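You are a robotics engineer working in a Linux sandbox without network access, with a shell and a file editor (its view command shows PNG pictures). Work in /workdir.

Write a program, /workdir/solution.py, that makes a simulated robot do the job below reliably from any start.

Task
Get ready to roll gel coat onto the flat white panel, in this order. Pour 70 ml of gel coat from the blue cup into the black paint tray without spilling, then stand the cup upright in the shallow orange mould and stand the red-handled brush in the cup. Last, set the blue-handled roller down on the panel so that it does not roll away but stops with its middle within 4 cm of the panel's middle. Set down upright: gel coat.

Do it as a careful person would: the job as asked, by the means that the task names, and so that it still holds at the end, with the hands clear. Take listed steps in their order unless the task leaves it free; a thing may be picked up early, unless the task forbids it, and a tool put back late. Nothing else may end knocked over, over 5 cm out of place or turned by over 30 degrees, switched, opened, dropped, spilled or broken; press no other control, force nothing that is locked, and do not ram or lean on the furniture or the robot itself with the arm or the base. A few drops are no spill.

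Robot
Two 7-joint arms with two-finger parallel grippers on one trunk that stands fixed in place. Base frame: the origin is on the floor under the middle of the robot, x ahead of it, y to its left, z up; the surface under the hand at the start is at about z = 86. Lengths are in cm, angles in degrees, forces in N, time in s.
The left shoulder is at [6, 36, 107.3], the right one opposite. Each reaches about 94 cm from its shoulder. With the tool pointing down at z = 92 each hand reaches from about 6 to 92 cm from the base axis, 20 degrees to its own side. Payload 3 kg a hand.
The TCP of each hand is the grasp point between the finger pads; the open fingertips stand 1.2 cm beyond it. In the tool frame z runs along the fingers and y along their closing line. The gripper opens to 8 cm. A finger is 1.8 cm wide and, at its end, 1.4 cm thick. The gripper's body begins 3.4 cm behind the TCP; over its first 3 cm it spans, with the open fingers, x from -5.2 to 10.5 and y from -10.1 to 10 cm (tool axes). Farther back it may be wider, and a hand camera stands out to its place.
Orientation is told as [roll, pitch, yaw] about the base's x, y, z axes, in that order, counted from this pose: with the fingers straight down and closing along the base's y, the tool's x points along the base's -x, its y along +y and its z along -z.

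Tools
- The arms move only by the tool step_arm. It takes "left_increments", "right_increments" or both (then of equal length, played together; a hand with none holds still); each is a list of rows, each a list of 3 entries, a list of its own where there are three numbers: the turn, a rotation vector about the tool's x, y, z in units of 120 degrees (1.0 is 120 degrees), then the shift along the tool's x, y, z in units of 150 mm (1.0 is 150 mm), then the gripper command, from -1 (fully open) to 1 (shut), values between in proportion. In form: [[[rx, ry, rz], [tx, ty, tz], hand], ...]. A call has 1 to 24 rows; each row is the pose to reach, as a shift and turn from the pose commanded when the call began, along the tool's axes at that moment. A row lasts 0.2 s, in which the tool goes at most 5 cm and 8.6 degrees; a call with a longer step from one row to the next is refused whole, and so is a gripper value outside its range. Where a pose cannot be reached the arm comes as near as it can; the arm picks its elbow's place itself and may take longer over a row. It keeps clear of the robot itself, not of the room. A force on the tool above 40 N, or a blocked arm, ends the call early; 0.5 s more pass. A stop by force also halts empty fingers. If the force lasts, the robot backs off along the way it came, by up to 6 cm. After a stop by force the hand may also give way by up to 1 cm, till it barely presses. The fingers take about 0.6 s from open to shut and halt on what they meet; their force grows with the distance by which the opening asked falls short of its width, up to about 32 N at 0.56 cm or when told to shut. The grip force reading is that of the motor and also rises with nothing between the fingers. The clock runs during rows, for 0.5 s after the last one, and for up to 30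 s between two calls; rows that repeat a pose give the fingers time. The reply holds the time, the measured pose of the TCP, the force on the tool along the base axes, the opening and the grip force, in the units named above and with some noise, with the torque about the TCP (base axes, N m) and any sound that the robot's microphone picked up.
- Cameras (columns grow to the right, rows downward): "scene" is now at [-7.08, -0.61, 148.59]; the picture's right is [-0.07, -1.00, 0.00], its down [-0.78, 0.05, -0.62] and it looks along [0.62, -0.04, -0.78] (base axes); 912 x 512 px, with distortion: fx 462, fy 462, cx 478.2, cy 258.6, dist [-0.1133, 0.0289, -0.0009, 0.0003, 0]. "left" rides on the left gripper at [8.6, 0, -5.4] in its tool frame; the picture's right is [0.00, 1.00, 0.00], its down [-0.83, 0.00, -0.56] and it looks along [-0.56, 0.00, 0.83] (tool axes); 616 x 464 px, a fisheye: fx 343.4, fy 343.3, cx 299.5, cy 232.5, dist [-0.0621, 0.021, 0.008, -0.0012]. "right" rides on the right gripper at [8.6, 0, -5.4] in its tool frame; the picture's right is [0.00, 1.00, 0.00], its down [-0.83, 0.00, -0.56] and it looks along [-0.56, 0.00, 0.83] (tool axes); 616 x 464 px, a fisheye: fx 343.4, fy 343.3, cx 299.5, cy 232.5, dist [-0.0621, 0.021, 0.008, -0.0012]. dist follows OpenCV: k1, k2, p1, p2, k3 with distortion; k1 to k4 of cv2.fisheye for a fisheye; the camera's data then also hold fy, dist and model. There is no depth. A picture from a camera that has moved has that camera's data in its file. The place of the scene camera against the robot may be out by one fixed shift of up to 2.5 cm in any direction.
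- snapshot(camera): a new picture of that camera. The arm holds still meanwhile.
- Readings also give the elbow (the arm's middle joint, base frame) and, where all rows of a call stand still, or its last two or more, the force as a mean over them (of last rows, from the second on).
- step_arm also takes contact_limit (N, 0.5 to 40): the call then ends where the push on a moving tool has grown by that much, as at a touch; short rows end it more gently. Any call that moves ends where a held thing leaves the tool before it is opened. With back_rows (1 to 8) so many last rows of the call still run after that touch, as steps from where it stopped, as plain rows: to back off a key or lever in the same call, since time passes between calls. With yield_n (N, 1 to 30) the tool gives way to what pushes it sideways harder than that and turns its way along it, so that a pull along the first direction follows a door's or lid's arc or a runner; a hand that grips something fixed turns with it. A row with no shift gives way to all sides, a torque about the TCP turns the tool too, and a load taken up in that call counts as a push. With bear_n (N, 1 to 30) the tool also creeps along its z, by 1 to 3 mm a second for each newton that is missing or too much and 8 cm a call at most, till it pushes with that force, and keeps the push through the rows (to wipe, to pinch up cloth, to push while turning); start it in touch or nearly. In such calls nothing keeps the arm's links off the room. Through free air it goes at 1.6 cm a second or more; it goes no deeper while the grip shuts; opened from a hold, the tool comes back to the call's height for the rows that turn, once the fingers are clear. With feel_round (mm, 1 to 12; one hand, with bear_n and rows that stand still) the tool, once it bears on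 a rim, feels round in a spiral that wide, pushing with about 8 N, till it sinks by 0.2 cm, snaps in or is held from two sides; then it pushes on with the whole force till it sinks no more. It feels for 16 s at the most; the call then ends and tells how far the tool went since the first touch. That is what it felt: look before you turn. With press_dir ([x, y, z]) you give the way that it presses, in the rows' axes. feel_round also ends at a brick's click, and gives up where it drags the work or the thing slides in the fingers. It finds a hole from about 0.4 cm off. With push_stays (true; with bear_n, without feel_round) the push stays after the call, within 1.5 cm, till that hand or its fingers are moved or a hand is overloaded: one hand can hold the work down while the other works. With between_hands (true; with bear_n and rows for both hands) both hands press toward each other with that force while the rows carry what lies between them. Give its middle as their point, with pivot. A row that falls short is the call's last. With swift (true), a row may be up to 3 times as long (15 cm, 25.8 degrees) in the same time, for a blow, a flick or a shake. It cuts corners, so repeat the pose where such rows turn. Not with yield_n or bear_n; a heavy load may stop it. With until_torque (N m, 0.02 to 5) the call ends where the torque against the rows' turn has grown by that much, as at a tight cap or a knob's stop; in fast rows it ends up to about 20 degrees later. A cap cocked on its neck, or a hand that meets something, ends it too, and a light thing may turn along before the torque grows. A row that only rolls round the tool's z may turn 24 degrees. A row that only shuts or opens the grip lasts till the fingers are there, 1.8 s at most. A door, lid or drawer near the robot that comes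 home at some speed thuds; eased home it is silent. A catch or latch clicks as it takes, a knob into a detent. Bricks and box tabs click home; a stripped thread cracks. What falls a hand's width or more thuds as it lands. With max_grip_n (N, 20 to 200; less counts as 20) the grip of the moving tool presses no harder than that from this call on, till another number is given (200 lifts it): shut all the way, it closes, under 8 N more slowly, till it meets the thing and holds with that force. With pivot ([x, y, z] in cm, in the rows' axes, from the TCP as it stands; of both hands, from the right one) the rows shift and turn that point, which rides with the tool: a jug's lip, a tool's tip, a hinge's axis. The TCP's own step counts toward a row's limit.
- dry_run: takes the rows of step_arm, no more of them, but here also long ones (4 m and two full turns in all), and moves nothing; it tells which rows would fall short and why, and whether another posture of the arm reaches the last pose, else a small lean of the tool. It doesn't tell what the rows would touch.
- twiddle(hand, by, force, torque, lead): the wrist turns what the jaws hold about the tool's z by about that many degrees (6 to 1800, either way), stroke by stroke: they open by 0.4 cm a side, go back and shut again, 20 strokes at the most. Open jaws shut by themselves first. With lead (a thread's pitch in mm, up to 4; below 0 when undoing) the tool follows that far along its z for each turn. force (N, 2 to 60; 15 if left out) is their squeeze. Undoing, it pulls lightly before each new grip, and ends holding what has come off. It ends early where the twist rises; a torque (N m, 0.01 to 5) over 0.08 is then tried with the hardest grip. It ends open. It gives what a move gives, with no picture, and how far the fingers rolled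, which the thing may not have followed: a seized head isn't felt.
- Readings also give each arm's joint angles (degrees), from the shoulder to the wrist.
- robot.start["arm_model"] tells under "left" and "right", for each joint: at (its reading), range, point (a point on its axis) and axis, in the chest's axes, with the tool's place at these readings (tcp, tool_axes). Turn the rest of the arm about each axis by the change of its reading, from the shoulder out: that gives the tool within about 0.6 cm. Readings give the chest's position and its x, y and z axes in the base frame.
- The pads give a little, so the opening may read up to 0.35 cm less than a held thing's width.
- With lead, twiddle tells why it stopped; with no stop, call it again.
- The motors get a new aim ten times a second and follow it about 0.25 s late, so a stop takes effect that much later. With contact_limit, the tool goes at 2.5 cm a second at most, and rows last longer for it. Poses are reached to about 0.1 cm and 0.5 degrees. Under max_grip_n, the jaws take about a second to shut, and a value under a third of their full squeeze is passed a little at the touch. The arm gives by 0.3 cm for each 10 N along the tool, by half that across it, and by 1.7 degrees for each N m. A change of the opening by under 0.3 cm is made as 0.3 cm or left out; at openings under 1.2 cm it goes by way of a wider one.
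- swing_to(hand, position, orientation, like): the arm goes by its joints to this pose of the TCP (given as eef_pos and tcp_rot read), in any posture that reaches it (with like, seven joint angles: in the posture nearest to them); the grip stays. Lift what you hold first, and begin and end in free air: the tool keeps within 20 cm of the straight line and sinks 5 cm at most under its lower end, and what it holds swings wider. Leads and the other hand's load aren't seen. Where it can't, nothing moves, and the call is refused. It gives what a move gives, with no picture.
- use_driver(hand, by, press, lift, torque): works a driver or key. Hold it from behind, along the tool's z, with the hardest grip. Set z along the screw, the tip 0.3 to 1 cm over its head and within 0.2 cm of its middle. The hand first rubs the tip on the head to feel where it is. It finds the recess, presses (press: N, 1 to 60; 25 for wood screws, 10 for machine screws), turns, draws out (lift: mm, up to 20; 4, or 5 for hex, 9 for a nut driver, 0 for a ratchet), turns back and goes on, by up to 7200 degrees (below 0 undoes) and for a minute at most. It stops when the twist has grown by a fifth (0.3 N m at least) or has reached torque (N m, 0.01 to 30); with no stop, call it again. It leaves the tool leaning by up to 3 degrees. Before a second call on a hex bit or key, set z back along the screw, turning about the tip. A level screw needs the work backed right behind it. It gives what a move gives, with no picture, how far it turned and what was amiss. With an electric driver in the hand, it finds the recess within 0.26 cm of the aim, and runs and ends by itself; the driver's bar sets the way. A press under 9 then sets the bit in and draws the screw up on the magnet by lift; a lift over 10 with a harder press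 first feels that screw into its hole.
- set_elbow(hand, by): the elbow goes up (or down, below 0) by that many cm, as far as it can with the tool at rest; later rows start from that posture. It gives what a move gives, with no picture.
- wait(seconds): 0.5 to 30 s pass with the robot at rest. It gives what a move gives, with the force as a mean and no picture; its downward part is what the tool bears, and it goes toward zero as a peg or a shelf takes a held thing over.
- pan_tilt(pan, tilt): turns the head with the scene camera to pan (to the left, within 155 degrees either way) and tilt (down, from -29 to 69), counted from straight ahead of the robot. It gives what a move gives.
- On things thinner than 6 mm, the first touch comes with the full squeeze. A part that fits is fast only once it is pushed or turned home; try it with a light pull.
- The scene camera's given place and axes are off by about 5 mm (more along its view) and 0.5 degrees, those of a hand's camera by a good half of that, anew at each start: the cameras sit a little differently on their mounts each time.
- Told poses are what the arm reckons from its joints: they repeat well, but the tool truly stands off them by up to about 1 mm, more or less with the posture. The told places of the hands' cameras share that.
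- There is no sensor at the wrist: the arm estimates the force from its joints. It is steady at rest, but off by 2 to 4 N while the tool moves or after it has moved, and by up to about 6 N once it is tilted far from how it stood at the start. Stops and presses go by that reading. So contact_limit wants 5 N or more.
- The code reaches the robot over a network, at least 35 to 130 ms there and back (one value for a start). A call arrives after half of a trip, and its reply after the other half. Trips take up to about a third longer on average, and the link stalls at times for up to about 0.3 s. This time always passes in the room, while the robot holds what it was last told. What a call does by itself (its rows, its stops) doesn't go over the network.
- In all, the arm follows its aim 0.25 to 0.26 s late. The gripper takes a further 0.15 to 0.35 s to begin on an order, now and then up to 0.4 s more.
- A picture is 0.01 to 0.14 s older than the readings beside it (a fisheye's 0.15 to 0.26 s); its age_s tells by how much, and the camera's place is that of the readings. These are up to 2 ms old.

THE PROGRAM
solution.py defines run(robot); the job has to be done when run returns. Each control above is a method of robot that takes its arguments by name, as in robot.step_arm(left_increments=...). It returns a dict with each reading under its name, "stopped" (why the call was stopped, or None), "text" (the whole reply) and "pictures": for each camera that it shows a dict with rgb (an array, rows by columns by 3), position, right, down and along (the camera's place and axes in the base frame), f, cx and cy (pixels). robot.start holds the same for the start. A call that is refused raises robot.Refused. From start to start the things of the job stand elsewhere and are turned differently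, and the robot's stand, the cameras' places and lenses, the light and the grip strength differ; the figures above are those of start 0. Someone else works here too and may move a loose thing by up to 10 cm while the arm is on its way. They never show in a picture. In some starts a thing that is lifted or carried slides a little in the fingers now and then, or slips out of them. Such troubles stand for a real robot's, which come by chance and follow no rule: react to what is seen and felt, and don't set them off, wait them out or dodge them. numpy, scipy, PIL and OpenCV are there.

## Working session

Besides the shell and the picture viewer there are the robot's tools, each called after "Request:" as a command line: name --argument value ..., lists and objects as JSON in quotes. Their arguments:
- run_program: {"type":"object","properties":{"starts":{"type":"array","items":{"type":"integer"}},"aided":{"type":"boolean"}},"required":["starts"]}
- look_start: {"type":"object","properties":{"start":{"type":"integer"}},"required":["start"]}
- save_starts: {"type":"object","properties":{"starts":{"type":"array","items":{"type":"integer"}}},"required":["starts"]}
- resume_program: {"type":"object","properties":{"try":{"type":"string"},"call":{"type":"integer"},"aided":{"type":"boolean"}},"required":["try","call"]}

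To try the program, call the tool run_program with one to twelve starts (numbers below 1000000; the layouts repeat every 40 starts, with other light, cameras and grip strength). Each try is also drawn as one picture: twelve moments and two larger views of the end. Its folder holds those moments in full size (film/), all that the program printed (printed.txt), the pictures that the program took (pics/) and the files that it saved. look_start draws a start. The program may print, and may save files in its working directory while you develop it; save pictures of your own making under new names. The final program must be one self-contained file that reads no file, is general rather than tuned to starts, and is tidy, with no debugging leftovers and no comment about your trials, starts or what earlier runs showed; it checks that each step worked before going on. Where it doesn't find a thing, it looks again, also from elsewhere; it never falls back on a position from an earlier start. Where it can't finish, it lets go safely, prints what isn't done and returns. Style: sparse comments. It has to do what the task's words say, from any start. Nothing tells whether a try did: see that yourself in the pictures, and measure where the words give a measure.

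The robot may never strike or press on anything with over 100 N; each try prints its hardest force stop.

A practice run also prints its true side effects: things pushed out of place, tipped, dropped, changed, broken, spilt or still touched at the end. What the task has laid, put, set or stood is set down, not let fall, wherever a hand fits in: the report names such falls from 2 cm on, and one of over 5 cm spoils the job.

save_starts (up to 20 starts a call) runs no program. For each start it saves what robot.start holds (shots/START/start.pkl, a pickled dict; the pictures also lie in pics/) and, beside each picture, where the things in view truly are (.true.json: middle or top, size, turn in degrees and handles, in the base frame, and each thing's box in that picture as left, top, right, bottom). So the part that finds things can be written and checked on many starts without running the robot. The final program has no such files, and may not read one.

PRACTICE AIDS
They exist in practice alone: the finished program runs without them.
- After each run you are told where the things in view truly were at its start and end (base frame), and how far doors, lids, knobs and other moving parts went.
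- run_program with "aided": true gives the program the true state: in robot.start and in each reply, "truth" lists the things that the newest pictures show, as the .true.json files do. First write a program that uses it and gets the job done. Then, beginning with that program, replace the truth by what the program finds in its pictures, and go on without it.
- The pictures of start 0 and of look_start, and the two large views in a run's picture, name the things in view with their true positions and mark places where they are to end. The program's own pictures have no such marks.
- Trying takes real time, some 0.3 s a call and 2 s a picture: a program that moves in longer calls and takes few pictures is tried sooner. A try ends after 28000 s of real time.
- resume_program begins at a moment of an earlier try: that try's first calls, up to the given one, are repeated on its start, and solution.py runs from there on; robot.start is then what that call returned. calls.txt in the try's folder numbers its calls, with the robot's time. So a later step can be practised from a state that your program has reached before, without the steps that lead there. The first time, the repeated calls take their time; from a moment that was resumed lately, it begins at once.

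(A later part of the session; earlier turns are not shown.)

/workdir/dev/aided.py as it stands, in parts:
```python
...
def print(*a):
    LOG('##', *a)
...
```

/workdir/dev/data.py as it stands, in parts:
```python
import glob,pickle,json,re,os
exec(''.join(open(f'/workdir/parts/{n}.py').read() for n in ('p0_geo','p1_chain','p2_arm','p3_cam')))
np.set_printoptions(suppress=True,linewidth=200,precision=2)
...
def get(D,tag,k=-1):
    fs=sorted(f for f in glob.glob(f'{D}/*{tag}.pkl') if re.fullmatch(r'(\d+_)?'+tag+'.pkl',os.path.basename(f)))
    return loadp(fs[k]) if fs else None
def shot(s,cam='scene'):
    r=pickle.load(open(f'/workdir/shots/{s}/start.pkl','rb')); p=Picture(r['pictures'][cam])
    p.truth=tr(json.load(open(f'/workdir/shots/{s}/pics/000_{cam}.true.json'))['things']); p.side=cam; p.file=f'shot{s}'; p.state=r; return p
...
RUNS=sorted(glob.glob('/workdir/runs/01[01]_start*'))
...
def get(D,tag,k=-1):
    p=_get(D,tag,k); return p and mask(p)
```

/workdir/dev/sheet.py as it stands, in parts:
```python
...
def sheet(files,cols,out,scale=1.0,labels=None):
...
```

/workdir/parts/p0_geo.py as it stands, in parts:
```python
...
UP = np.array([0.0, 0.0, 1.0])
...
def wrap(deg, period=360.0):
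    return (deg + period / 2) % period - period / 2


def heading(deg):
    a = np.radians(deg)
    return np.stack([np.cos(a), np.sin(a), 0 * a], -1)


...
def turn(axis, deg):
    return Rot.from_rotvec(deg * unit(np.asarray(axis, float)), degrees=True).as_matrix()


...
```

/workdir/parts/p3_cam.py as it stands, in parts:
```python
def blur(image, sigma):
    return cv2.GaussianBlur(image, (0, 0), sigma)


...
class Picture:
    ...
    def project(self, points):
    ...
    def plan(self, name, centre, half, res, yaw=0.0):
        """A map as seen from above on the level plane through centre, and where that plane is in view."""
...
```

```bash
cd /workdir; cat dev/t_cal.py dev/level2.py dev/show2.py dev/t_plan.py; cat dev/t_track.py | head -40; ls runs/011_start0; cat shots/0/pics/000_scene.true.json | head -c 3500
```

```text
exec(open('dev/data.py').read())
import time
def LOG(*a): print(*a)
M={}
for D in RUNS:
    for side,tags,n in (('left',('cal0','cal1','cal2'),'cup'),('right',('rcal0','rcal1','rcal2'),'roller')):
        ps=[get(D,t) for t in tags]; c=np.r_[ps[0].truth[n]['centre'][:2],86]; t=time.time()
        print(D[-8:],side,end=' '); M[D,side]=camera_mount(ps,c)
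        if side=='left': print('       more   ',end=''); camera_mount(ps+[get(D,t) for t in ('mould','tray','brush')],c)
for s in (0,3,9):
    D=f'/workdir/runs/009_start{s}'; ps=[get(D,t) for t in ('c0','c1','c2','pre0')]; print(D[-8:],end=' '); M[D,'left']=camera_mount(ps,np.r_[ps[2].p[:2],86])
print(time.time()-t)
pickle.dump(M,open('dev/mounts.pkl','wb'))
p=get(RUNS[0],'brush_pre'); q=get(RUNS[0],'cal0')
cv2.imwrite('dev/a.png',np.hstack([x.rgb[:,:,::-1]*(0.5+0.5*x.clear[...,None]) for x in (p,q)]))
import sys; sys.path.insert(0,'dev')
from calib import *
from sheet import *
from base import R0
from scipy.ndimage import gaussian_filter1d
UP=np.array([0,0,1.])
G=dict(RIM=3.52,LIP=0.1,BORE=3.4,TAPER=0.08,DEEP=9.75)
A=np.radians(np.arange(0,360,2.))
def unit(v): return v/np.linalg.norm(v,axis=-1,keepdims=True)
def spokes(axis):
    e=unit(np.cross([0.3,0.9,0.1],axis)); return np.cos(A)[:,None]*e+np.sin(A)[:,None]*np.cross(axis,e)
def rim_pts(cam,c,axis):
    u=spokes(axis); P=c-G['LIP']*axis+G['RIM']*u
    return P+G['LIP']*unit(np.cross(np.cross(axis,u),cam.p-P))
def pool_pts(c,axis,z):
    u=spokes(axis); top=c+G['BORE']*u; dn=-axis-G['TAPER']*u
    d=(z-top[:,2])/dn[:,2]
    return top+d[:,None]*dn,d
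def volume(axis,drop):
    d=(np.arange(200)+.5)*G['DEEP']/200; r=G['BORE']-G['TAPER']*d; s=max(np.hypot(axis[0],axis[1]),1e-4)
    t=np.clip((drop-d*axis[2])/s/r,-1,1)
    if s<0.05: 
        h=drop/axis[2]; r0=G['BORE']-G['TAPER']*h; r1=G['BORE']-G['TAPER']*G['DEEP']; return np.pi*(G['DEEP']-h)*(r0*r0+r0*r1+r1*r1)/3
    return (r*r*(np.arccos(t)-t*np.sqrt(1-t*t))).sum()*G['DEEP']/200
def kept(deg):
    a=np.radians(deg); return volume(np.array([np.sin(a),0,np.cos(a)]),G['BORE']*np.sin(a))
def profiles(cam,P,w,step=.25):
    uv=cam.project(P); t=np.roll(uv,-1,0)-np.roll(uv,1,0); n=unit(np.stack([t[:,1],-t[:,0]],1))
    n*=np.sign(((uv-uv.mean(0))*n).sum(1))[:,None]
    s=np.arange(-w,w+.01,step); q=(uv[:,None]+n[:,None]*s[None,:,None]).astype(np.float32)
    pr=cv2.remap(cam.rgb.astype(np.float32),q[...,0],q[...,1],cv2.INTER_LINEAR)
    ok=(uv[:,1]<452-0.00062*(uv[:,0]-300)**2-w)&(uv[:,1]>w)
    return pr,q,n,ok
def peak(g,q):
    w=np.clip(g-0.7*g.max(1,keepdims=True),0,None)*(abs(np.arange(g.shape[1])-g.argmax(1)[:,None])<=5)+1e-12
    return (q*w[...,None]).sum(1)/w.sum(1)[:,None]
def solve(f,x,sc):
    for it in range(8):
        r=f(x); J=np.stack([(f(x+1e-4*d)-r)/1e-4 for d in np.eye(len(x))],1); w=1/(1+(r/sc)**2)
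        x=x-np.linalg.solve(J.T@(J*w[:,None])+1e-9*np.eye(len(x)),J.T@(w*r))
    return x
def fit(cam,c,axis):
    ex=unit(np.cross([0.3,0.9,0.1],axis)); ey=np.cross(axis,ex)
    ax=lambda x: unit(axis+np.radians(x[3])*ex+np.radians(x[4])*ey)
    x=np.r_[c,0,0,0]
    def rim_edges(w):
        pr,q,n,ok=profiles(cam,rim_pts(cam,x[:3],ax(x)),w+3)
        b=pr[...,2]-pr[...,0]
        g=-gaussian_filter1d(gaussian_filter1d(b,1,axis=0,mode='wrap'),3,axis=1,order=1)
        return peak(g[:,12:-12],q[:,12:-12]),n,ok
    def rr(x,E): return ((cam.project(rim_pts(cam,x[:3],ax(x)))-E[0])*E[1]).sum(1)[E[2]]
    for w in (20,8,3):
        E=rim_edges(w); x=solve(lambda x:np.r_[rr(x,E),x[3:]*.5],x,w/4)
    def seen(P,d):
        a=ax(x); t=((x[:3]-cam.p)@a)/((P-cam.p)@a); m=cam.p+(P-cam.p)*t[:,None]
        return (np.linalg.norm(m-x[:3],axis=1)<G['BORE']-.1)&(d>.3)&(d<G['DEEP']-.2)
    def pool_g(x,w):
        P,d=pool_pts(x[:3],ax(x),x[5]); pr,q,n,ok=profiles(cam,P,w+3)
        L=np.log(gaussian_filter1d(pr,1.5,axis=0,mode='wrap')+10)
        return np.linalg.norm(gaussian_filter1d(L,4,axis=1,order=1),axis=-1)[:,12:-12],q[:,12:-12],n,ok&seen(P,d)
    Z=np.arange(-8.5,-1,.05)+x[2]; S=[]
    for z in Z:
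        x[5]=z; g,q,n,ok=pool_g(x,3); S.append(np.sqrt(g.max(1))[ok].mean() if ok.sum()>40 else 0)
    x[5]=Z[np.argmax(S)]
    for w in (6,4,3,3):
        g,q,n,ok=pool_g(x,w); F=(peak(g,q),n,ok); E=rim_edges(3)
        pf=lambda x:((cam.project(pool_pts(x[:3],ax(x),x[5])[0])-F[0])*F[1]).sum(1)[F[2]]
        f=lambda x:np.r_[rr(x,E),pf(x),x[3:5]*.1]
        x=solve(f,x,w/5)
    return x,ax,f,(np.median(abs(rr(x,E))),np.median(abs(pf(x))))
if __name__=='__main__':
    R_={}
    for D in ('runs/009_start0/','runs/009_start3/','runs/009_start9/'):
      cams=[load(D+n+'.pkl') for n in ('c0','c1','c2','pre0')]
      e=calibrate(cams,cams[2].p[:2])
      for n in ['grip','lift','u0','u15','u30','u40','u48','p0','p1','p2','p4','p7','d48','d40','d30','d15','d0']:
        r=pickle.load(open(D+n+'.pkl','rb')); s=r['state']; cam=mounted(load(D+n+'.pkl'),e)
        R=Rot.from_euler('xyz',s['left_tcp_rot'],degrees=True).as_matrix()@R0; p=np.array(s['left_eef_pos'])
        a=np.array([np.sin(np.radians(35)),0,-np.cos(np.radians(35))])
        x,ax,f,m=fit(cam,p+R@(1.4*a+.17*np.array([-a[2],0,a[0]])),R@a); R_[D,n]=(x,ax,f)
        t=[t for t in r['truth'] if t['name']=='gel coat cup'][0]; tl=np.degrees(np.arccos(ax(x)[2]))
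        print(n,np.round(R.T@(x[:3]-p),2),'tilt %.1f'%tl,t['tilt'],'rel %.1f'%np.degrees(np.arcsin(np.cross(R.T@ax(x),a)[1])),'mid err',np.round(x[:3]-5*ax(x)-t['centre'],2),'V %.1f'%volume(ax(x),x[2]-x[5]),'kept %.1f'%kept(tl),np.round(m,2))
    for bore in (3.2,3.25,3.3,3.35,3.4,3.45):
      for taper in (0.07,0.08,0.09):
        G['BORE']=bore;G['TAPER']=taper; cost=0; out=[]
        for D in ('runs/009_start0/','runs/009_start3/','runs/009_start9/'):
            V={}
            for n in ('u0','u15','u30','u40','u48','d48','d40','d30','d15','d0'):
                x,ax,f=R_[D,n]; x=solve(f,x,.6); V[n]=volume(ax(x),x[2]-x[5]); cost+=np.log1p((f(x)/.6)**2).mean()
            out.append('%.1f/%.1f %.1f/%.1f'%(V['u0'],V['u48'],V['u0']-V['d0'],V['u40']-V['d40']))
        print(bore,taper,'%.3f'%cost,out)
import sys,pickle,cv2,glob; sys.path.insert(0,'dev')
from sheet import *
def pic(D,tag):
    f=sorted(glob.glob(f'{D}/[0-9][0-9]_{tag}.pkl')+glob.glob(f'{D}/[0-9][0-9][0-9]_{tag}.pkl'))[-1]
    return list(pickle.load(open(f,'rb'))['pictures'].values())[0]['rgb'][:,:,::-1]
if __name__=='__main__':
    cols,scale=int(sys.argv[1]),float(sys.argv[2]); Ds=sys.argv[3].split(','); tags=sys.argv[4:]
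    sheet([pic('runs/'+D,t) for D in Ds for t in tags],cols,'dev/a.png',scale,[D[4:]+' '+t for D in Ds for t in tags])
import pickle,time,sys; sys.path.insert(0,'dev')
from truth import things
exec(''.join(open(f'parts/{n}.py').read() for n in ('p0_geo','p1_chain','p2_arm')))
SIZES={'cup': (3.7,3.7,10), 'tray': (17,14,6.5), 'mould': (13.8,10.8,2.6), 'brush': (11,2.6,1.7), 'roller': (13,5.8,2.5), 'panel': (7.5,10,1.2)}
class C: pass
for s in range(20):
    c=C(); c.robot=C(); c.robot.start=c.state=pickle.load(open(f'shots/{s}/start.pkl','rb'))
    L,Rr=Arm(c,'left'),Arm(c,'right'); T=things(s)
    boxes=lambda *skip:[(*t['centre'][:2],t['yaw'],*SIZES[n][:2],86+SIZES[n][2]) for n,t in T.items() if n not in skip]
    t=T['brush']; o=np.array(t['centre']); out=[]
    paths=[]
    for lam in (0,10,20,30):
        p=o-3*heading(t['yaw']); p[2]=87.5; paths.append([(p+12*UP,tool(t['yaw'],lam)),(p,tool(t['yaw'],lam))])
    L.rate(paths,boxes('brush','cup'),5)
    f=lambda I:' '.join('   x    ' if m>.15 else '%2.0f/%4.1f '%(a,b) for m,a,b in I)
    out.append(f(L.info))
    t=T['roller']; o=np.array(t['centre']); paths=[]
    for side,lam in ((0,0),(0,15),(0,30),(180,0),(180,15),(180,30)):
        p=o-4.5*heading(t['yaw']); p[2]=87.5; R=tool(t['yaw']+side,lam); paths.append([(p+12*UP,R),(p,R)])
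    Rr.rate(paths,boxes('roller'),5); out.append(f(Rr.info))
    print('%2d'%s,' | '.join(out))
# compare tracking models with logged joint angles
import pickle,re,sys
exec(''.join(open(f'parts/{n}.py').read() for n in ('p0_geo','p1_chain','p2_arm')))
np.set_printoptions(suppress=True,linewidth=200,precision=1)
def track(C,q,poses,gain,W):
    for p,R in poses:
        for it in range(2):
            tcp,Rn,pts,axes=C.forward(q[None])
            e=np.r_[(p-tcp[0])/40,Rot.from_matrix(R@Rn[0].T).as_rotvec()]
            J=np.c_[np.cross(axes[0],tcp[0]-pts[0])/40,axes[0]].T
            inv=(W[:,None]*J.T)@np.linalg.inv(J@(W[:,None]*J.T)+1e-4*np.eye(6))
            ease=gain(q)
            q=np.clip(q+ease+inv@(np.degrees(e)-J@ease),C.lo,C.hi)
    return q
data=[]
for st in (0,1,4,6,14,18):
    s=pickle.load(open(f'shots/{st}/start.pkl','rb')); C={k:Chain(s,k) for k in ('left','right')}; prev={}
    for l in open(f'runs/011_start{st}/log.txt'):
        m=re.match(r'(left|right) (\d+) ([\d.]+) \[(.*?)\] \[(.*?)\] \[(.*?)\]',l)
        if not m: continue
        side=m[1]; p,a,q=(np.array(m[i].split(),float) for i in (4,5,6))
        if side in prev and abs(q-prev[side][2]).max()>8 and int(m[2])<22 and C[side].margin(np.array([q,prev[side][2]])).min()>5 and abs(q-prev[side][2]).max()<60:
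            data.append((C[side],prev[side],(p,a,q),int(m[2])))
        prev[side]=(p,a,q)
print(len(data))
def test(gain,W=np.ones(7)):
    E=[]
    for C,a,b,n in data[::2]:
        A,B=(a[0],tool(*a[1])),(b[0],tool(*b[1]))
        poses=line(A,B,np.linalg.norm(a[0]-b[0])/n+1e-3,between(A[1],B[1])/n+1e-3)
        E.append(abs(track(C,a[2],poses,lambda q:gain(q,C),W)-b[2]).max())
    return np.percentile(E,[50,75,90,100])
print('none',test(lambda q,C:0*q))
for g in (0.002,0.005,0.02):
    print('j3',g,test(lambda q,C:-g*q*[0,0,1,0,0,0,0]))
    print('mid',g,test(lambda q,C:-g*(q-(C.lo+C.hi)/2)))
    print('q0',g,test(lambda q,C:-g*(q-C.q0)))
00_s_parked.pkl
01_cal0.pkl
02_cal1.pkl
03_cal2.pkl
04_mould.pkl
05_tray.pkl
06_cup_pre.pkl
07_cup_at.pkl
08_cup_grip.pkl
09_cup_lift.pkl
10_over_tray.pkl
11_s_over_tray.pkl
12_pour66.pkl
13_after66.pkl
14_pour71.pkl
15_after71.pkl
16_mould_pre.pkl
17_mould_over.pkl
18_cup_down.pkl
19_cup_left.pkl
20_cup_in_mould.pkl
21_s_cup.pkl
22_brush.pkl
23_brush_pre.pkl
24_brush_near.pkl
25_brush_grip.pkl
26_brush_lift.pkl
27_brush_over.pkl
28_s_brush_over.pkl
29_brush_in.pkl
30_brush_down.pkl
31_brush_open.pkl
32_brush_left.pkl
33_s_brush.pkl
34_rcal0.pkl
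35_rcal1.pkl
36_rcal2.pkl
37_panel.pkl
38_roller_pre.pkl
39_roller_near.pkl
40_roller_grip.pkl
41_roller_lift.pkl
42_roller_over.pkl
43_s_roller_over.pkl
44_roller_left.pkl
45_panel_end.pkl
46_s_end.pkl
calls.txt
film
film.png
log.txt
pics
printed.txt
solution.py
{"time_s": 0.0, "things": [{"name": "gel coat cup", "centre": [50.6, 17.1, 91.0], "size": [7.4, 7.2, 10.0], "yaw": 160.0, "tilt": 0, "foot_top_z": [86.0, 96.0], "box": [325, 169, 374, 236]}, {"name": "paint tray", "centre": [45.7, -4.9, 89.2], "size": [34.0, 28.0, 6.5], "yaw": 173.0, "tilt": 0, "foot_top_z": [86.0, 92.5], "box": [382, 147, 570, 313]}, {"name": "mould", "top": [59.4, 35.1, 86.6], "size": [20.6, 14.6], "yaw": 177.0}, {"name": "laminating brush", "centre": [34.0, 32.5, 86.8], "size": [22.0, 5.1, 1.7], "yaw": -91.0, "tilt": 0, "foot_top_z": [86.0, 87.7], "handles": [[34.2, 38.9, 86.8]], "box": [188, 284, 324, 318]}, {"name": "resin roller", "centre": [57.5, -49.1, 87.2], "size": [25.5, 11.6, 2.4], "yaw": -26.0, "tilt": 0, "foot_top_z": [86.0, 88.5], "box": [673, 134, 730, 224]}, {"name": "fibreglass panel", "centre": [76.3, -1.8, 86.6], "size": [15.0, 20.0, 1.2], "yaw": 165.0, "tilt": 0, "foot_top_z": [86.0, 87.2], "box": [403, 106, 507, 150]}, {"name": "hatch mould", "centre": [59.4, 35.1, 87.3], "size": [27.6, 21.6, 2.6], "yaw": 177.0, "tilt": 0, "foot_top_z": [86.0, 88.6], "box": [191, 142, 337, 245]}, {"name": "fume fan vanes", "centre": [98.4, -7.1, 112.5], "moves": "turns", "axis": [0.97, -0.26, 0.0], "pivot": [101.0, -7.8, 112.5], "now": 0.0, "shut_open": [0.0, 180.0], "box": [427, -33, 525, 18]}, {"name": "mixing cup", "centre": [84.5, 39.0, 91.0], "size": [7.4, 7.2, 10.0], "yaw": -90.0, "tilt": 0, "foot_top_z": [86.0, 96.0], "box": [248, 76, 294, 131]}, {"name": "resin jug", "centre": [83.3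, 53.0, 93.2], "size": [17.3, 12.0, 14.5], "yaw": 100.0, "tilt": 0, "foot_top_z": [86.0, 100.5], "handles": [[81.9, 60.9, 94.0]], "box": [156, 58, 251, 145]}, {"name": "mixing cup", "centre": [86.5, 29.0, 91.0], "size": [7.4, 7.2, 10.0], "yaw": -90.0, "tilt": 0, "foot_top_z": [86.0, 96.0], "box": [295, 68, 337, 123]}]}
```

View /workdir/start0/pics/000_scene.png

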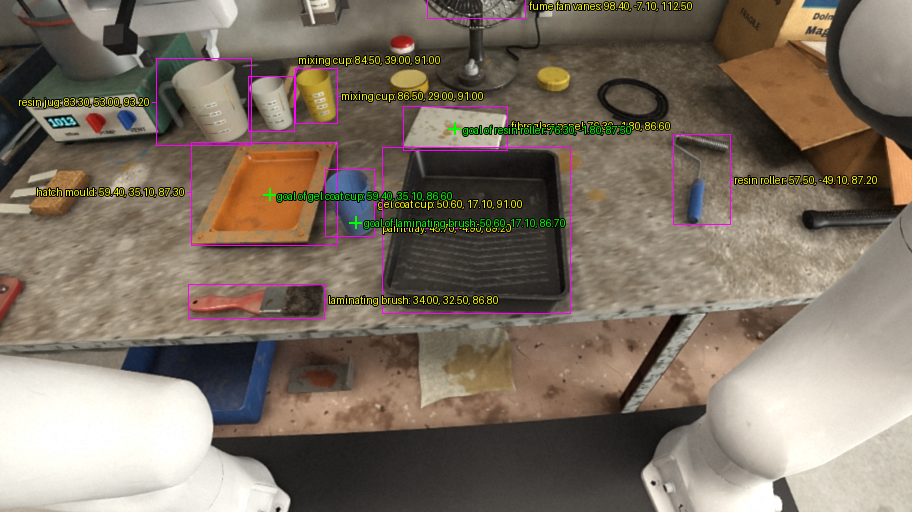

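```bash
cd /workdir; cat > dev/t_lay.py <<'E'
exec(open('dev/data.py').read())
for s in range(20):
    T={}
    for cam in ('scene','left','right'): T.update(shot(s,cam).truth)
    print('%2d'%s,' '.join('%s(%3.0f,%4.0f,%4.0f)'%(n[:3],*T[n]['centre'][:2],T[n]['yaw']) if n in T else n+'?' for n in ('cup','tray','mould','brush','roller','panel')), shot(s).state['head pan, tilt'])
E
python dev/t_lay.py; cat dev/sheet.py; python dev/show2.py 2 0.8 011_start0,011_start1,011_start4,011_start6,011_start14,011_start18 s_parked
```

```text
 0 cup( 51,  17, 160) tra( 46,  -5, 173) mou( 59,  35, 177) bru( 34,  32, -91) rol( 58, -49, -26) pan( 76,  -2, 165) [-3.7, 51.5]
 1 cup( 35,  15, -90) tra( 40, -10, -90) mou( 56,  30,  80) bru( 27,  30,-159) rol( 37, -43,  72) pan( 66,  -7,-177) [-7.0, 57.8]
 2 cup( 33,  21,  79) tra( 43,  -6,  -1) mou( 64,  27, 177) bru( 38,  36,-133) rol( 53, -50,-106) pan( 75, -15, 168) [1.7, 44.0]
 3 cup( 45,   5, -90) tra( 44, -18,-178) mou( 65,  18,-105) bru( 40,  20, -44) rol( 44, -59, 172) pan( 75, -24,  67) [-11.3, 50.3]
 4 cup( 45,  22, -91) tra( 37, -29,-179) mou( 62,  25, -90) bru( 31,  13, -47) rol( 44, -56,-167) pan( 73, -14,   6) [-19.1, 56.2]
 5 cup( 48,  16, -62) tra( 50, -15, -90) mou( 58,  40, 176) bru( 39,  20, -90) rol( 52, -53,  27) pan( 78, -24,   1) [-6.8, 44.3]
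 6 cup( 42,   4,  86) tra( 37, -20, 173) mou( 54,  25,  -2) bru( 31,  18, -88) rol( 34, -48, -18) pan( 66, -24,-170) [-18.2, 44.6]
 7 cup( 59,  17, 105) tra( 58, -12,   2) mou( 69,  47, -89) bru( 47,  39, -58) rol( 46, -42, -92) pan( 87, -20,-178) [-9.6, 46.2]
 8 cup( 38,  16,  77) tra( 42,  -8,  96) mou( 56,  35, -90) bru( 27,  33, 142) rol( 37, -40, -24) pan( 67, -15, 176) [-4.2, 57.0]
 9 cup( 46,   9,  -5) tra( 32, -15,   7) mou( 56,  30, -90) bru( 38,  32, 104) rol( 46, -48,  21) pan( 61, -18, 172) [-9.1, 51.3]
10 cup( 53,   4, -65) tra( 50, -20, -90) mou( 66,  25, -90) bru( 42,  28, 174) rol( 38, -54,  79) pan( 77, -28,   7) [-6.3, 42.1]
11 cup( 53,   9,  69) tra( 44, -15,   7) mou( 66,  30, -90) bru( 41,  31, 134) rol( 40, -48,  43) pan( 78, -26, 177) [-0.5, 55.6]
12 cup( 61,  19, -59) tra( 42, -13,-179) mou( 58,  41, -89) bru( 37,  32,  98) rol( 63, -41, -93) pan( 74,  -5,   2) [-3.5, 40.7]
13 cup( 29,  15,  95) tra( 37,  -9, 176) mou( 62,  35, -90) bru( 38,  38,-120) rol( 40, -36,-175) pan( 71, -10,  85) [5.0, 45.1]
14 cup( 59,  24,-115) tra( 55,  -7,  91) mou( 76,  35, -90) bru( 51,  48,-152) rol( 48, -38,-159) pan( 84,  -4, 161) [9.3, 47.4]
15 cup( 61,   4,-177) tra( 43, -19, -13) mou( 54,  26,  80) bru( 35,  21,  87) rol( 61, -56,  69) pan( 73, -30,   0) [-11.3, 48.5]
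16 cup( 53,  20, -92) tra( 55,  -5, -90) mou( 72,  40, -90) bru( 40,  50, 113) rol( 52, -38,  83) pan( 82,  -8,   0) [-0.3, 42.3]
17 cup( 70,   1,-146) tra( 44, -17,   2) mou( 58,  33, -74) bru( 34,  13,  99) rol( 44, -56, -47) pan( 76, -21, -14) [-15.4, 43.1]
18 cup( 58,  27,  92) tra( 59,   2, 178) mou( 69,  47, 174) bru( 45,  46, -83) rol( 48, -39,   5) pan( 87,  -7,  -9) [8.9, 43.3]
19 cup( 43,   8, -42) tra( 39, -18, 173) mou( 62,  18,  85) bru( 33,  27, -82) rol( 39, -52,  81) pan( 69, -23,-179) [-3.5, 47.6]
import sys,cv2,numpy as np
def sheet(files,cols,out,scale=1.0,labels=None):
    ims=[cv2.imread(f) if isinstance(f,str) else f for f in files]
    ims=[cv2.resize(i,None,fx=scale,fy=scale,interpolation=cv2.INTER_AREA if scale<1 else cv2.INTER_CUBIC) for i in ims]
    h=max(i.shape[0] for i in ims);w=max(i.shape[1] for i in ims)
    rows=(len(ims)+cols-1)//cols
    S=np.zeros((rows*h,cols*w,3),np.uint8)
    for k,i in enumerate(ims):
        i=i.copy()
        if labels: cv2.putText(i,str(labels[k]),(5,20),0,0.6,(0,255,0),2)
        S[k//cols*h:k//cols*h+i.shape[0],k%cols*w:k%cols*w+i.shape[1]]=i
    cv2.imwrite(out,S)
```

View /workdir/dev/a.png

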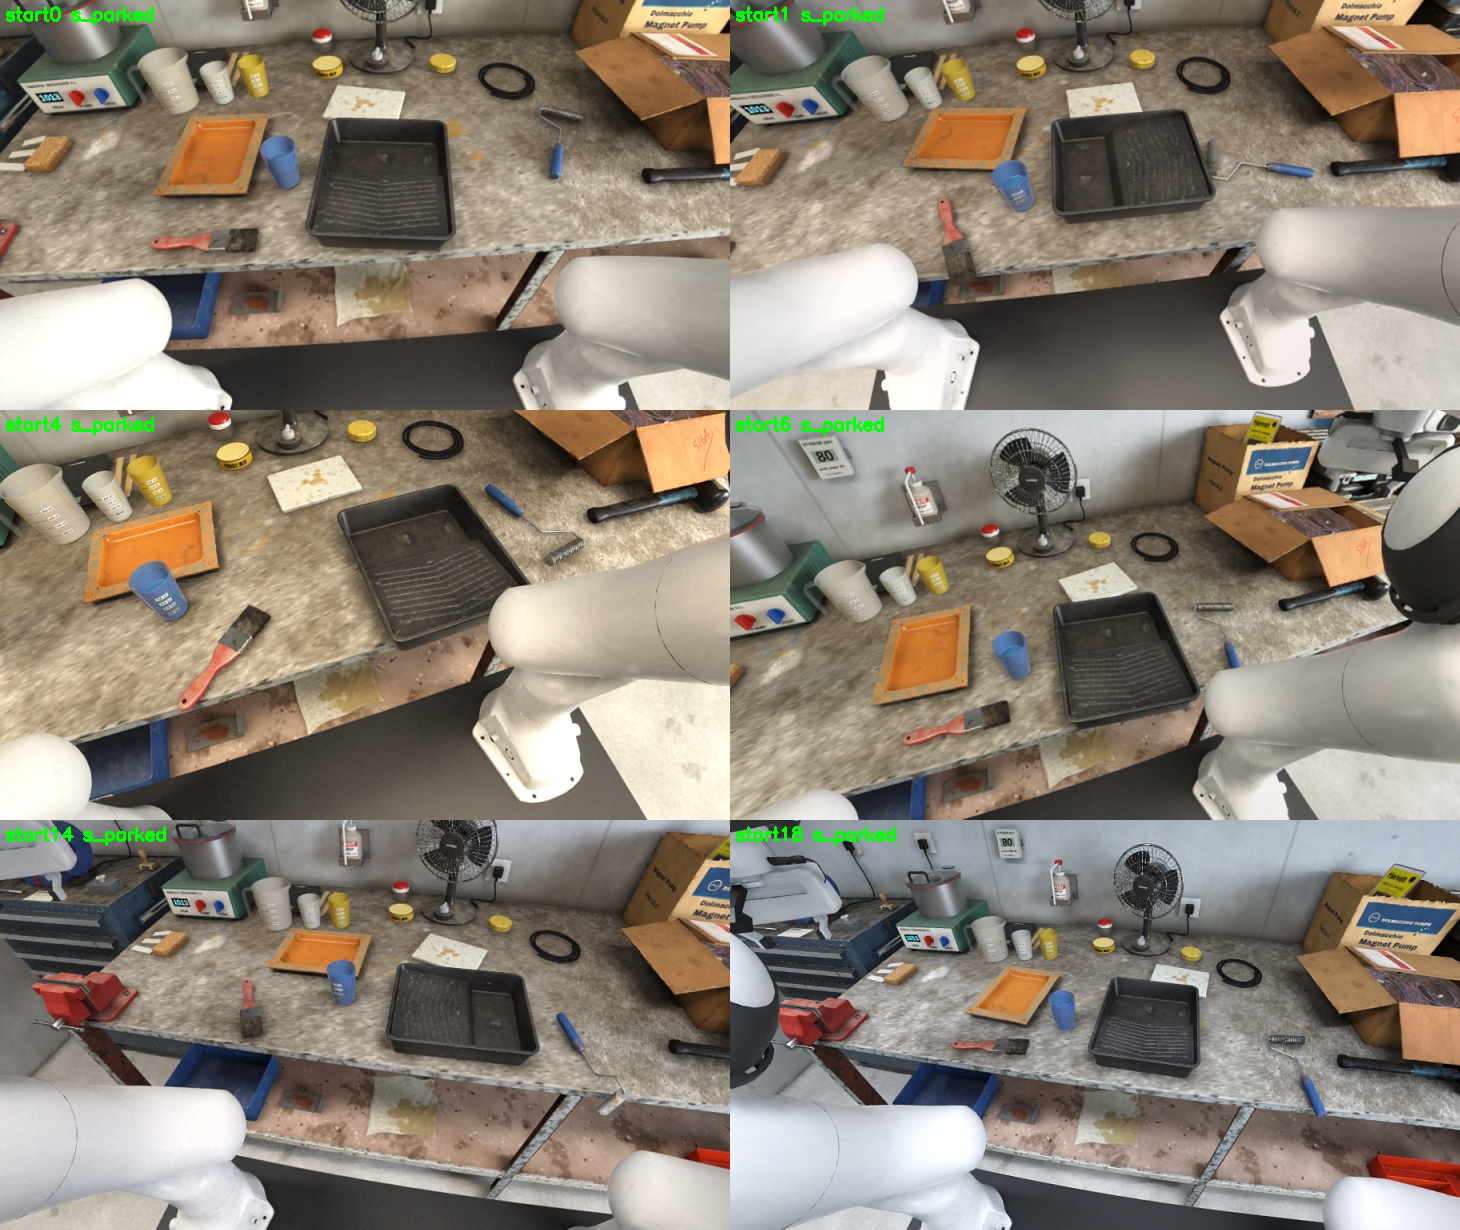

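```bash
cd /workdir; cat > parts/p4_find.py <<'E'


def mirrored(*stations):
    """An outline from its half widths along the thing's x."""
    side = np.array(stations, float)
    return np.r_[side, side[::-1] * [1, -1]]


def oblong(length, width):
    return mirrored((-length, width), (length, width))


# What each thing looks like from above: map, height over its foot, outline and weight.
LOOKS = {
    'cup': [('blue', 9.9, 3.62 * heading(np.arange(0, 360, 10.0))[:, :2], 1.0)],
    'tray': [('dark', 6.4, oblong(17, 14), 1.0)],
    'mould': [('brown', 2.6, oblong(13.8, 10.8), 0.6), ('orange', 2.0, oblong(10.6, 7.6), 0.4)],
    'panel': [('light', 1.2, oblong(7.5, 10), 1.0)],
    'brush': [('red', 1.0, mirrored((-11.1, 0), (-10.8, 0.8), (-10, 1.3), (-8.5, 1.5), (-7, 1.45), (-5, 1.25), (-3.2, 1.07),
                                    (-2.3, 1.15), (-1, 1.65), (0.5, 2.15), (2, 2.4)), 0.75),
              ('dark', 1.0, mirrored((2, 2.5), (11.3, 2.6)), 0.25)],
    'roller': [('blue', 1.2, mirrored((-5.7, 0.6), (-5.2, 1.15), (5.2, 1.15), (5.7, 0.6)), 1.0)]}
PERIOD = {'cup': 1, 'brush': 360, 'tray': 180, 'mould': 180, 'panel': 180, 'roller': 180}


def stencil(outline, yaw, res, band):
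    """Weights that are positive just inside an outline and negative just outside."""
    n = int((np.linalg.norm(outline, axis=1).max() + 2 * band) / res)
    mask = np.zeros((2 * n + 1, 2 * n + 1), np.uint8)
    cv2.fillPoly(mask, [((outline @ turn(UP, yaw)[:2, :2].T / res + n) * 16).round().astype(np.int32)], 255, cv2.LINE_AA, 4)
    weights = mask - blur(mask.astype(np.float32), band / res)
    weights -= weights.mean()
    return weights / weights.clip(0).sum(), n


def scan(picture, name, centre, half, res, band, yaws):
    """For each place round the centre the best score of the thing's look, and the yaw that has it."""
    scores = 0
    for kind, height, outline, weight in LOOKS[name]:
        stencils = [stencil(outline, yaw, res, band) for yaw in yaws]
        image, seen = picture.plan(kind, centre + height * UP, (np.round(np.divide(half, res)) + stencils[0][1]) * res, res)
        if kind not in ('light', 'dark'):
            image -= seen / 2
        scores = scores + weight * np.array([cv2.matchTemplate(image, s, cv2.TM_CCORR) for s, _ in stencils])
    return scores.max(0), yaws[scores.argmax(0)]


def peaks(picture, name, centre, half, res, band, yaws, count=1):
    """The best places, each as score and (x, y, foot, yaw)."""
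    score, yaw = scan(picture, name, centre, half, res, band, yaws)
    found = []
    for _ in range(count):
        v, u = np.unravel_index(score.argmax(), score.shape)
        found.append((score[v, u], np.r_[centre + res * np.array([u - score.shape[1] // 2, v - score.shape[0] // 2, 0]), yaw[v, u]]))
        cv2.circle(score, (int(u), int(v)), int(8 / res), -1, -1)
    return found


def search(picture, name, centre, half, count=1):
    small = name in ('cup', 'brush', 'roller')
    res, band, step = (0.4, 0.8, 10.0) if small else (0.6, 1.2, 5.0)
    found = []
    for _, rough in peaks(picture, name, centre, half, res, band, np.arange(0, PERIOD[name], step), count):
        yaws = rough[3] + step * np.linspace(-0.8, 0.8, 1 if name == 'cup' else 17)
        found += peaks(picture, name, rough[:3], 2.5 * res, res / 5, band / 1.5, yaws)
    return sorted(found, key=lambda f: -f[0])
E
sed -i "s/('p0_geo','p1_chain','p2_arm','p3_cam')/('p0_geo','p1_chain','p2_arm','p3_cam','p4_find')/" dev/data.py
cat > dev/t_find.py <<'E'
exec(open('dev/data.py').read())
import time
def tpose(t,n):
    y=t['yaw']; c=np.array([*t['centre'][:2],t['foot_top_z'][0]])
    if n=='roller': c=c-7.0*heading(y)-0.45*heading(y+90)
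    return np.r_[c,y]
def err(f,t,n):
    T=tpose(t,n); return np.r_[f[:2]-T[:2],0 if n=='cup' else wrap(f[3]-T[3],PERIOD[n])]
if __name__=='__main__':
    t0=time.time()
    for p in [get(D,'s_parked') for D in RUNS]+[shot(s) for s in range(20)]:
        out=[]
        for n in LOOKS:
            if n not in p.truth: out.append('%s -'%n[:3]); continue
            F=search(p,n,np.array([58,-5,86.]),(42,72),3)
            good=[np.linalg.norm(err(f,p.truth[n],n)[:2])<5 for s,f in F]
            k=good.index(True) if any(good) else None
            other=max([s for (s,f),g in zip(F,good) if not g],default=0)
            out.append('%s %s %.2f/%.2f %s'%(n[:3],'!' if k!=0 else '',F[k][0] if k is not None else 0,other,'%3.1f,%2.0f'%(np.linalg.norm(err(F[k][1],p.truth[n],n)[:2]),err(F[k][1],p.truth[n],n)[2]) if k is not None else '------'))
        print(p.file.split('/')[-2][4:] if '/' in p.file else p.file,' | '.join(out))
    print((time.time()-t0)/27)
E
python dev/t_find.py
```

```text
start2 cup  0.54/0.33 2.9, 0 | tra  0.57/0.30 3.3, 0 | mou - | pan  0.61/0.57 3.3,-0 | bru  0.59/0.34 3.8, 1 | rol ! 0.44/0.51 2.3, 0
start0 cup  0.49/0.32 2.1, 0 | tra  0.50/0.25 2.4, 0 | mou - | pan  0.57/0.48 2.5, 1 | bru  0.53/0.31 1.8, 0 | rol  0.68/0.43 2.9,-1
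start1 cup  0.55/0.21 0.5, 0 | tra  0.37/0.23 0.5,-0 | mou - | pan ! 0.50/0.52 0.4, 1 | bru  0.58/0.33 0.8, 0 | rol  0.40/0.32 2.3, 3
start14 cup  0.42/0.28 0.8, 0 | tra  0.39/0.29 2.8, 0 | mou - | pan  0.60/0.34 0.8, 0 | bru  0.51/0.32 1.8, 0 | rol  0.48/0.45 2.6,-9
start18 cup  0.42/0.31 1.9, 0 | tra  0.46/0.26 2.4, 0 | mou - | pan ! 0.00/0.49 ------ | bru  0.44/0.28 1.4,-1 | rol  0.52/0.40 2.1,-2
start4 cup  0.47/0.22 2.3, 0 | tra  0.39/0.22 2.2, 1 | mou - | pan  0.64/0.36 2.5, 0 | bru  0.52/0.30 1.6, 3 | rol  0.47/0.44 1.8,-1
start6 cup  0.53/0.26 2.7, 0 | tra  0.49/0.26 2.8, 0 | mou - | pan  0.53/0.47 3.3, 1 | bru  0.58/0.34 2.3, 1 | rol ! 0.00/0.45 ------
shot0 cup  0.49/0.38 2.2, 0 | tra  0.48/0.25 2.4, 0 | mou  0.51/0.25 1.9, 0 | pan  0.60/0.49 2.5, 1 | bru  0.54/0.33 1.8, 0 | rol  0.69/0.43 2.8,-1
shot1 cup  0.56/0.21 0.5, 0 | tra  0.38/0.24 0.5,-0 | mou  0.37/0.15 0.1, 0 | pan  0.52/0.51 0.4, 1 | bru  0.59/0.34 0.8, 0 | rol  0.40/0.33 2.3, 3
shot2 cup  0.55/0.32 2.9, 0 | tra  0.57/0.31 3.4, 0 | mou  0.41/0.20 3.7,-0 | pan  0.62/0.57 3.3,-0 | bru  0.60/0.34 3.8, 1 | rol ! 0.44/0.44 2.3, 0
shot3 cup  0.50/0.37 0.1, 0 | tra  0.38/0.28 2.2,-0 | mou  0.47/0.19 0.1,-0 | pan  0.60/0.35 0.3, 1 | bru  0.45/0.29 0.6, 4 | rol  0.59/0.46 0.5,-4
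shot4 cup  0.47/0.22 2.3, 0 | tra  0.44/0.23 2.1, 0 | mou  0.35/0.16 3.0, 0 | pan  0.63/0.36 2.5, 0 | bru  0.51/0.31 1.6, 3 | rol  0.48/0.44 1.9,-1
shot5 cup  0.50/0.34 1.4, 0 | tra  0.36/0.26 1.3, 0 | mou  0.50/0.25 1.3, 0 | pan  0.72/0.51 1.3, 0 | bru  0.57/0.32 2.0, 1 | rol ! 0.35/0.46 0.5, 0
shot6 cup  0.52/0.26 2.7, 0 | tra  0.52/0.27 2.8, 0 | mou  0.35/0.19 3.6, 0 | pan  0.55/0.47 3.3, 1 | bru  0.56/0.34 2.3, 1 | rol  0.66/0.35 2.4, 0
shot7 cup  0.45/0.33 0.9, 0 | tra  0.37/0.28 2.9,-0 | mou  0.39/0.14 1.2, 0 | pan  0.45/0.44 3.5,-0 | bru  0.44/0.34 0.2, 0 | rol  0.55/0.43 0.9, 2
shot8 cup  0.53/0.19 2.2, 0 | tra  0.48/0.27 1.8,-1 | mou  0.38/0.15 2.3,-1 | pan ! 0.00/0.39 ------ | bru  0.47/0.33 1.8, 3 | rol  0.74/0.34 0.7, 0
shot9 cup  0.52/0.23 0.4, 0 | tra  0.53/0.24 0.1,-0 | mou  0.45/0.17 0.3,-0 | pan  0.62/0.42 0.5, 0 | bru  0.47/0.29 0.8, 4 | rol  0.41/0.36 2.0, 0
shot10 cup  0.48/0.36 1.2, 0 | tra  0.30/0.25 2.5, 0 | mou  0.43/0.16 1.3, 0 | pan  0.53/0.41 2.1,-0 | bru  0.51/0.32 1.3,-1 | rol ! 0.39/0.49 3.4, 0
shot11 cup  0.46/0.35 2.1, 0 | tra  0.48/0.25 2.1, 0 | mou  0.33/0.11 3.0, 1 | pan  0.52/0.41 2.9, 0 | bru  0.43/0.29 1.1, 0 | rol ! 0.35/0.43 2.3, 0
shot12 cup  0.44/0.19 0.5, 0 | tra  0.47/0.29 1.0, 0 | mou  0.42/0.16 0.9, 0 | pan  0.69/0.43 1.1,-0 | bru  0.53/0.33 1.4, 1 | rol ! 0.43/0.43 1.7, 0
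shot13 cup  0.58/0.24 1.6, 0 | tra  0.46/0.24 1.9,-0 | mou  0.40/0.16 1.7, 1 | pan  0.71/0.44 0.9, 0 | bru  0.55/0.32 2.4, 0 | rol  0.65/0.44 2.1,-2
shot14 cup  0.42/0.30 0.8, 0 | tra  0.38/0.29 2.7, 0 | mou  0.37/0.18 1.5, 0 | pan  0.61/0.32 0.8, 0 | bru  0.52/0.33 1.8, 0 | rol  0.49/0.43 2.6,-9
shot15 cup  0.49/0.25 1.6, 0 | tra  0.39/0.27 1.9,-0 | mou  0.43/0.18 1.1,-1 | pan  0.58/0.50 1.4,-2 | bru  0.48/0.31 0.4, 4 | rol ! 0.33/0.43 2.5, 3
shot16 cup  0.45/0.26 1.8, 0 | tra  0.32/0.26 2.8,-0 | mou  0.28/0.19 2.9,-3 | pan  0.58/0.49 2.5,-0 | bru  0.40/0.32 1.8, 0 | rol ! 0.35/0.42 1.3, 2
shot17 cup  0.46/0.24 2.5, 0 | tra  0.38/0.27 1.4, 0 | mou  0.45/0.16 2.1, 0 | pan  0.65/0.41 1.8, 2 | bru  0.55/0.35 1.2, 2 | rol  0.71/0.41 1.5, 0
shot18 cup  0.42/0.32 1.9, 0 | tra  0.46/0.25 2.3, 0 | mou  0.41/0.19 1.9, 0 | pan ! 0.00/0.50 ------ | bru  0.47/0.31 1.5, 1 | rol  0.52/0.42 2.1,-2
shot19 cup  0.50/0.24 1.9, 0 | tra  0.39/0.25 1.2, 1 | mou  0.40/0.16 2.7, 0 | pan  0.66/0.37 2.1,-2 | bru  0.54/0.31 2.0,-1 | rol ! 0.41/0.43 2.0, 3
1.8023953437805176
```

```bash
cd /workdir; cat > dev/t_fp.py <<'E'
exec(open('dev/t_find.py').read().split("if __name__")[0])
import sys; sys.path.insert(0,'dev'); from sheet import sheet
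ims=[]
for p in [get(RUNS[i],'s_parked') for i in (0,4)]+[shot(s) for s in (8,10,15,16)]:
    im=p.rgb[:,:,::-1].astype(np.uint8).copy()
    for n,col in (('roller',(0,255,255)),('panel',(0,255,0)),('cup',(255,0,255)),('tray',(0,0,255))):
        for s,f in search(p,n,np.array([58,-5,86.]),(42,72),3 if n in('roller','panel') else 2):
            k,h,o,w=LOOKS[n][0]
            uv=p.project(f[:3]+np.c_[o,0*o[:,0]+h]@turn(UP,f[3]).T)
            cv2.polylines(im,[uv.astype(np.int32)],True,col,1); cv2.putText(im,'%.2f'%s,tuple(uv.mean(0).astype(int)),0,0.5,col,1)
    ims.append(im)
sheet(ims,2,'dev/a.png',0.9)
E
python dev/t_fp.py
```

```text
(no output)
```

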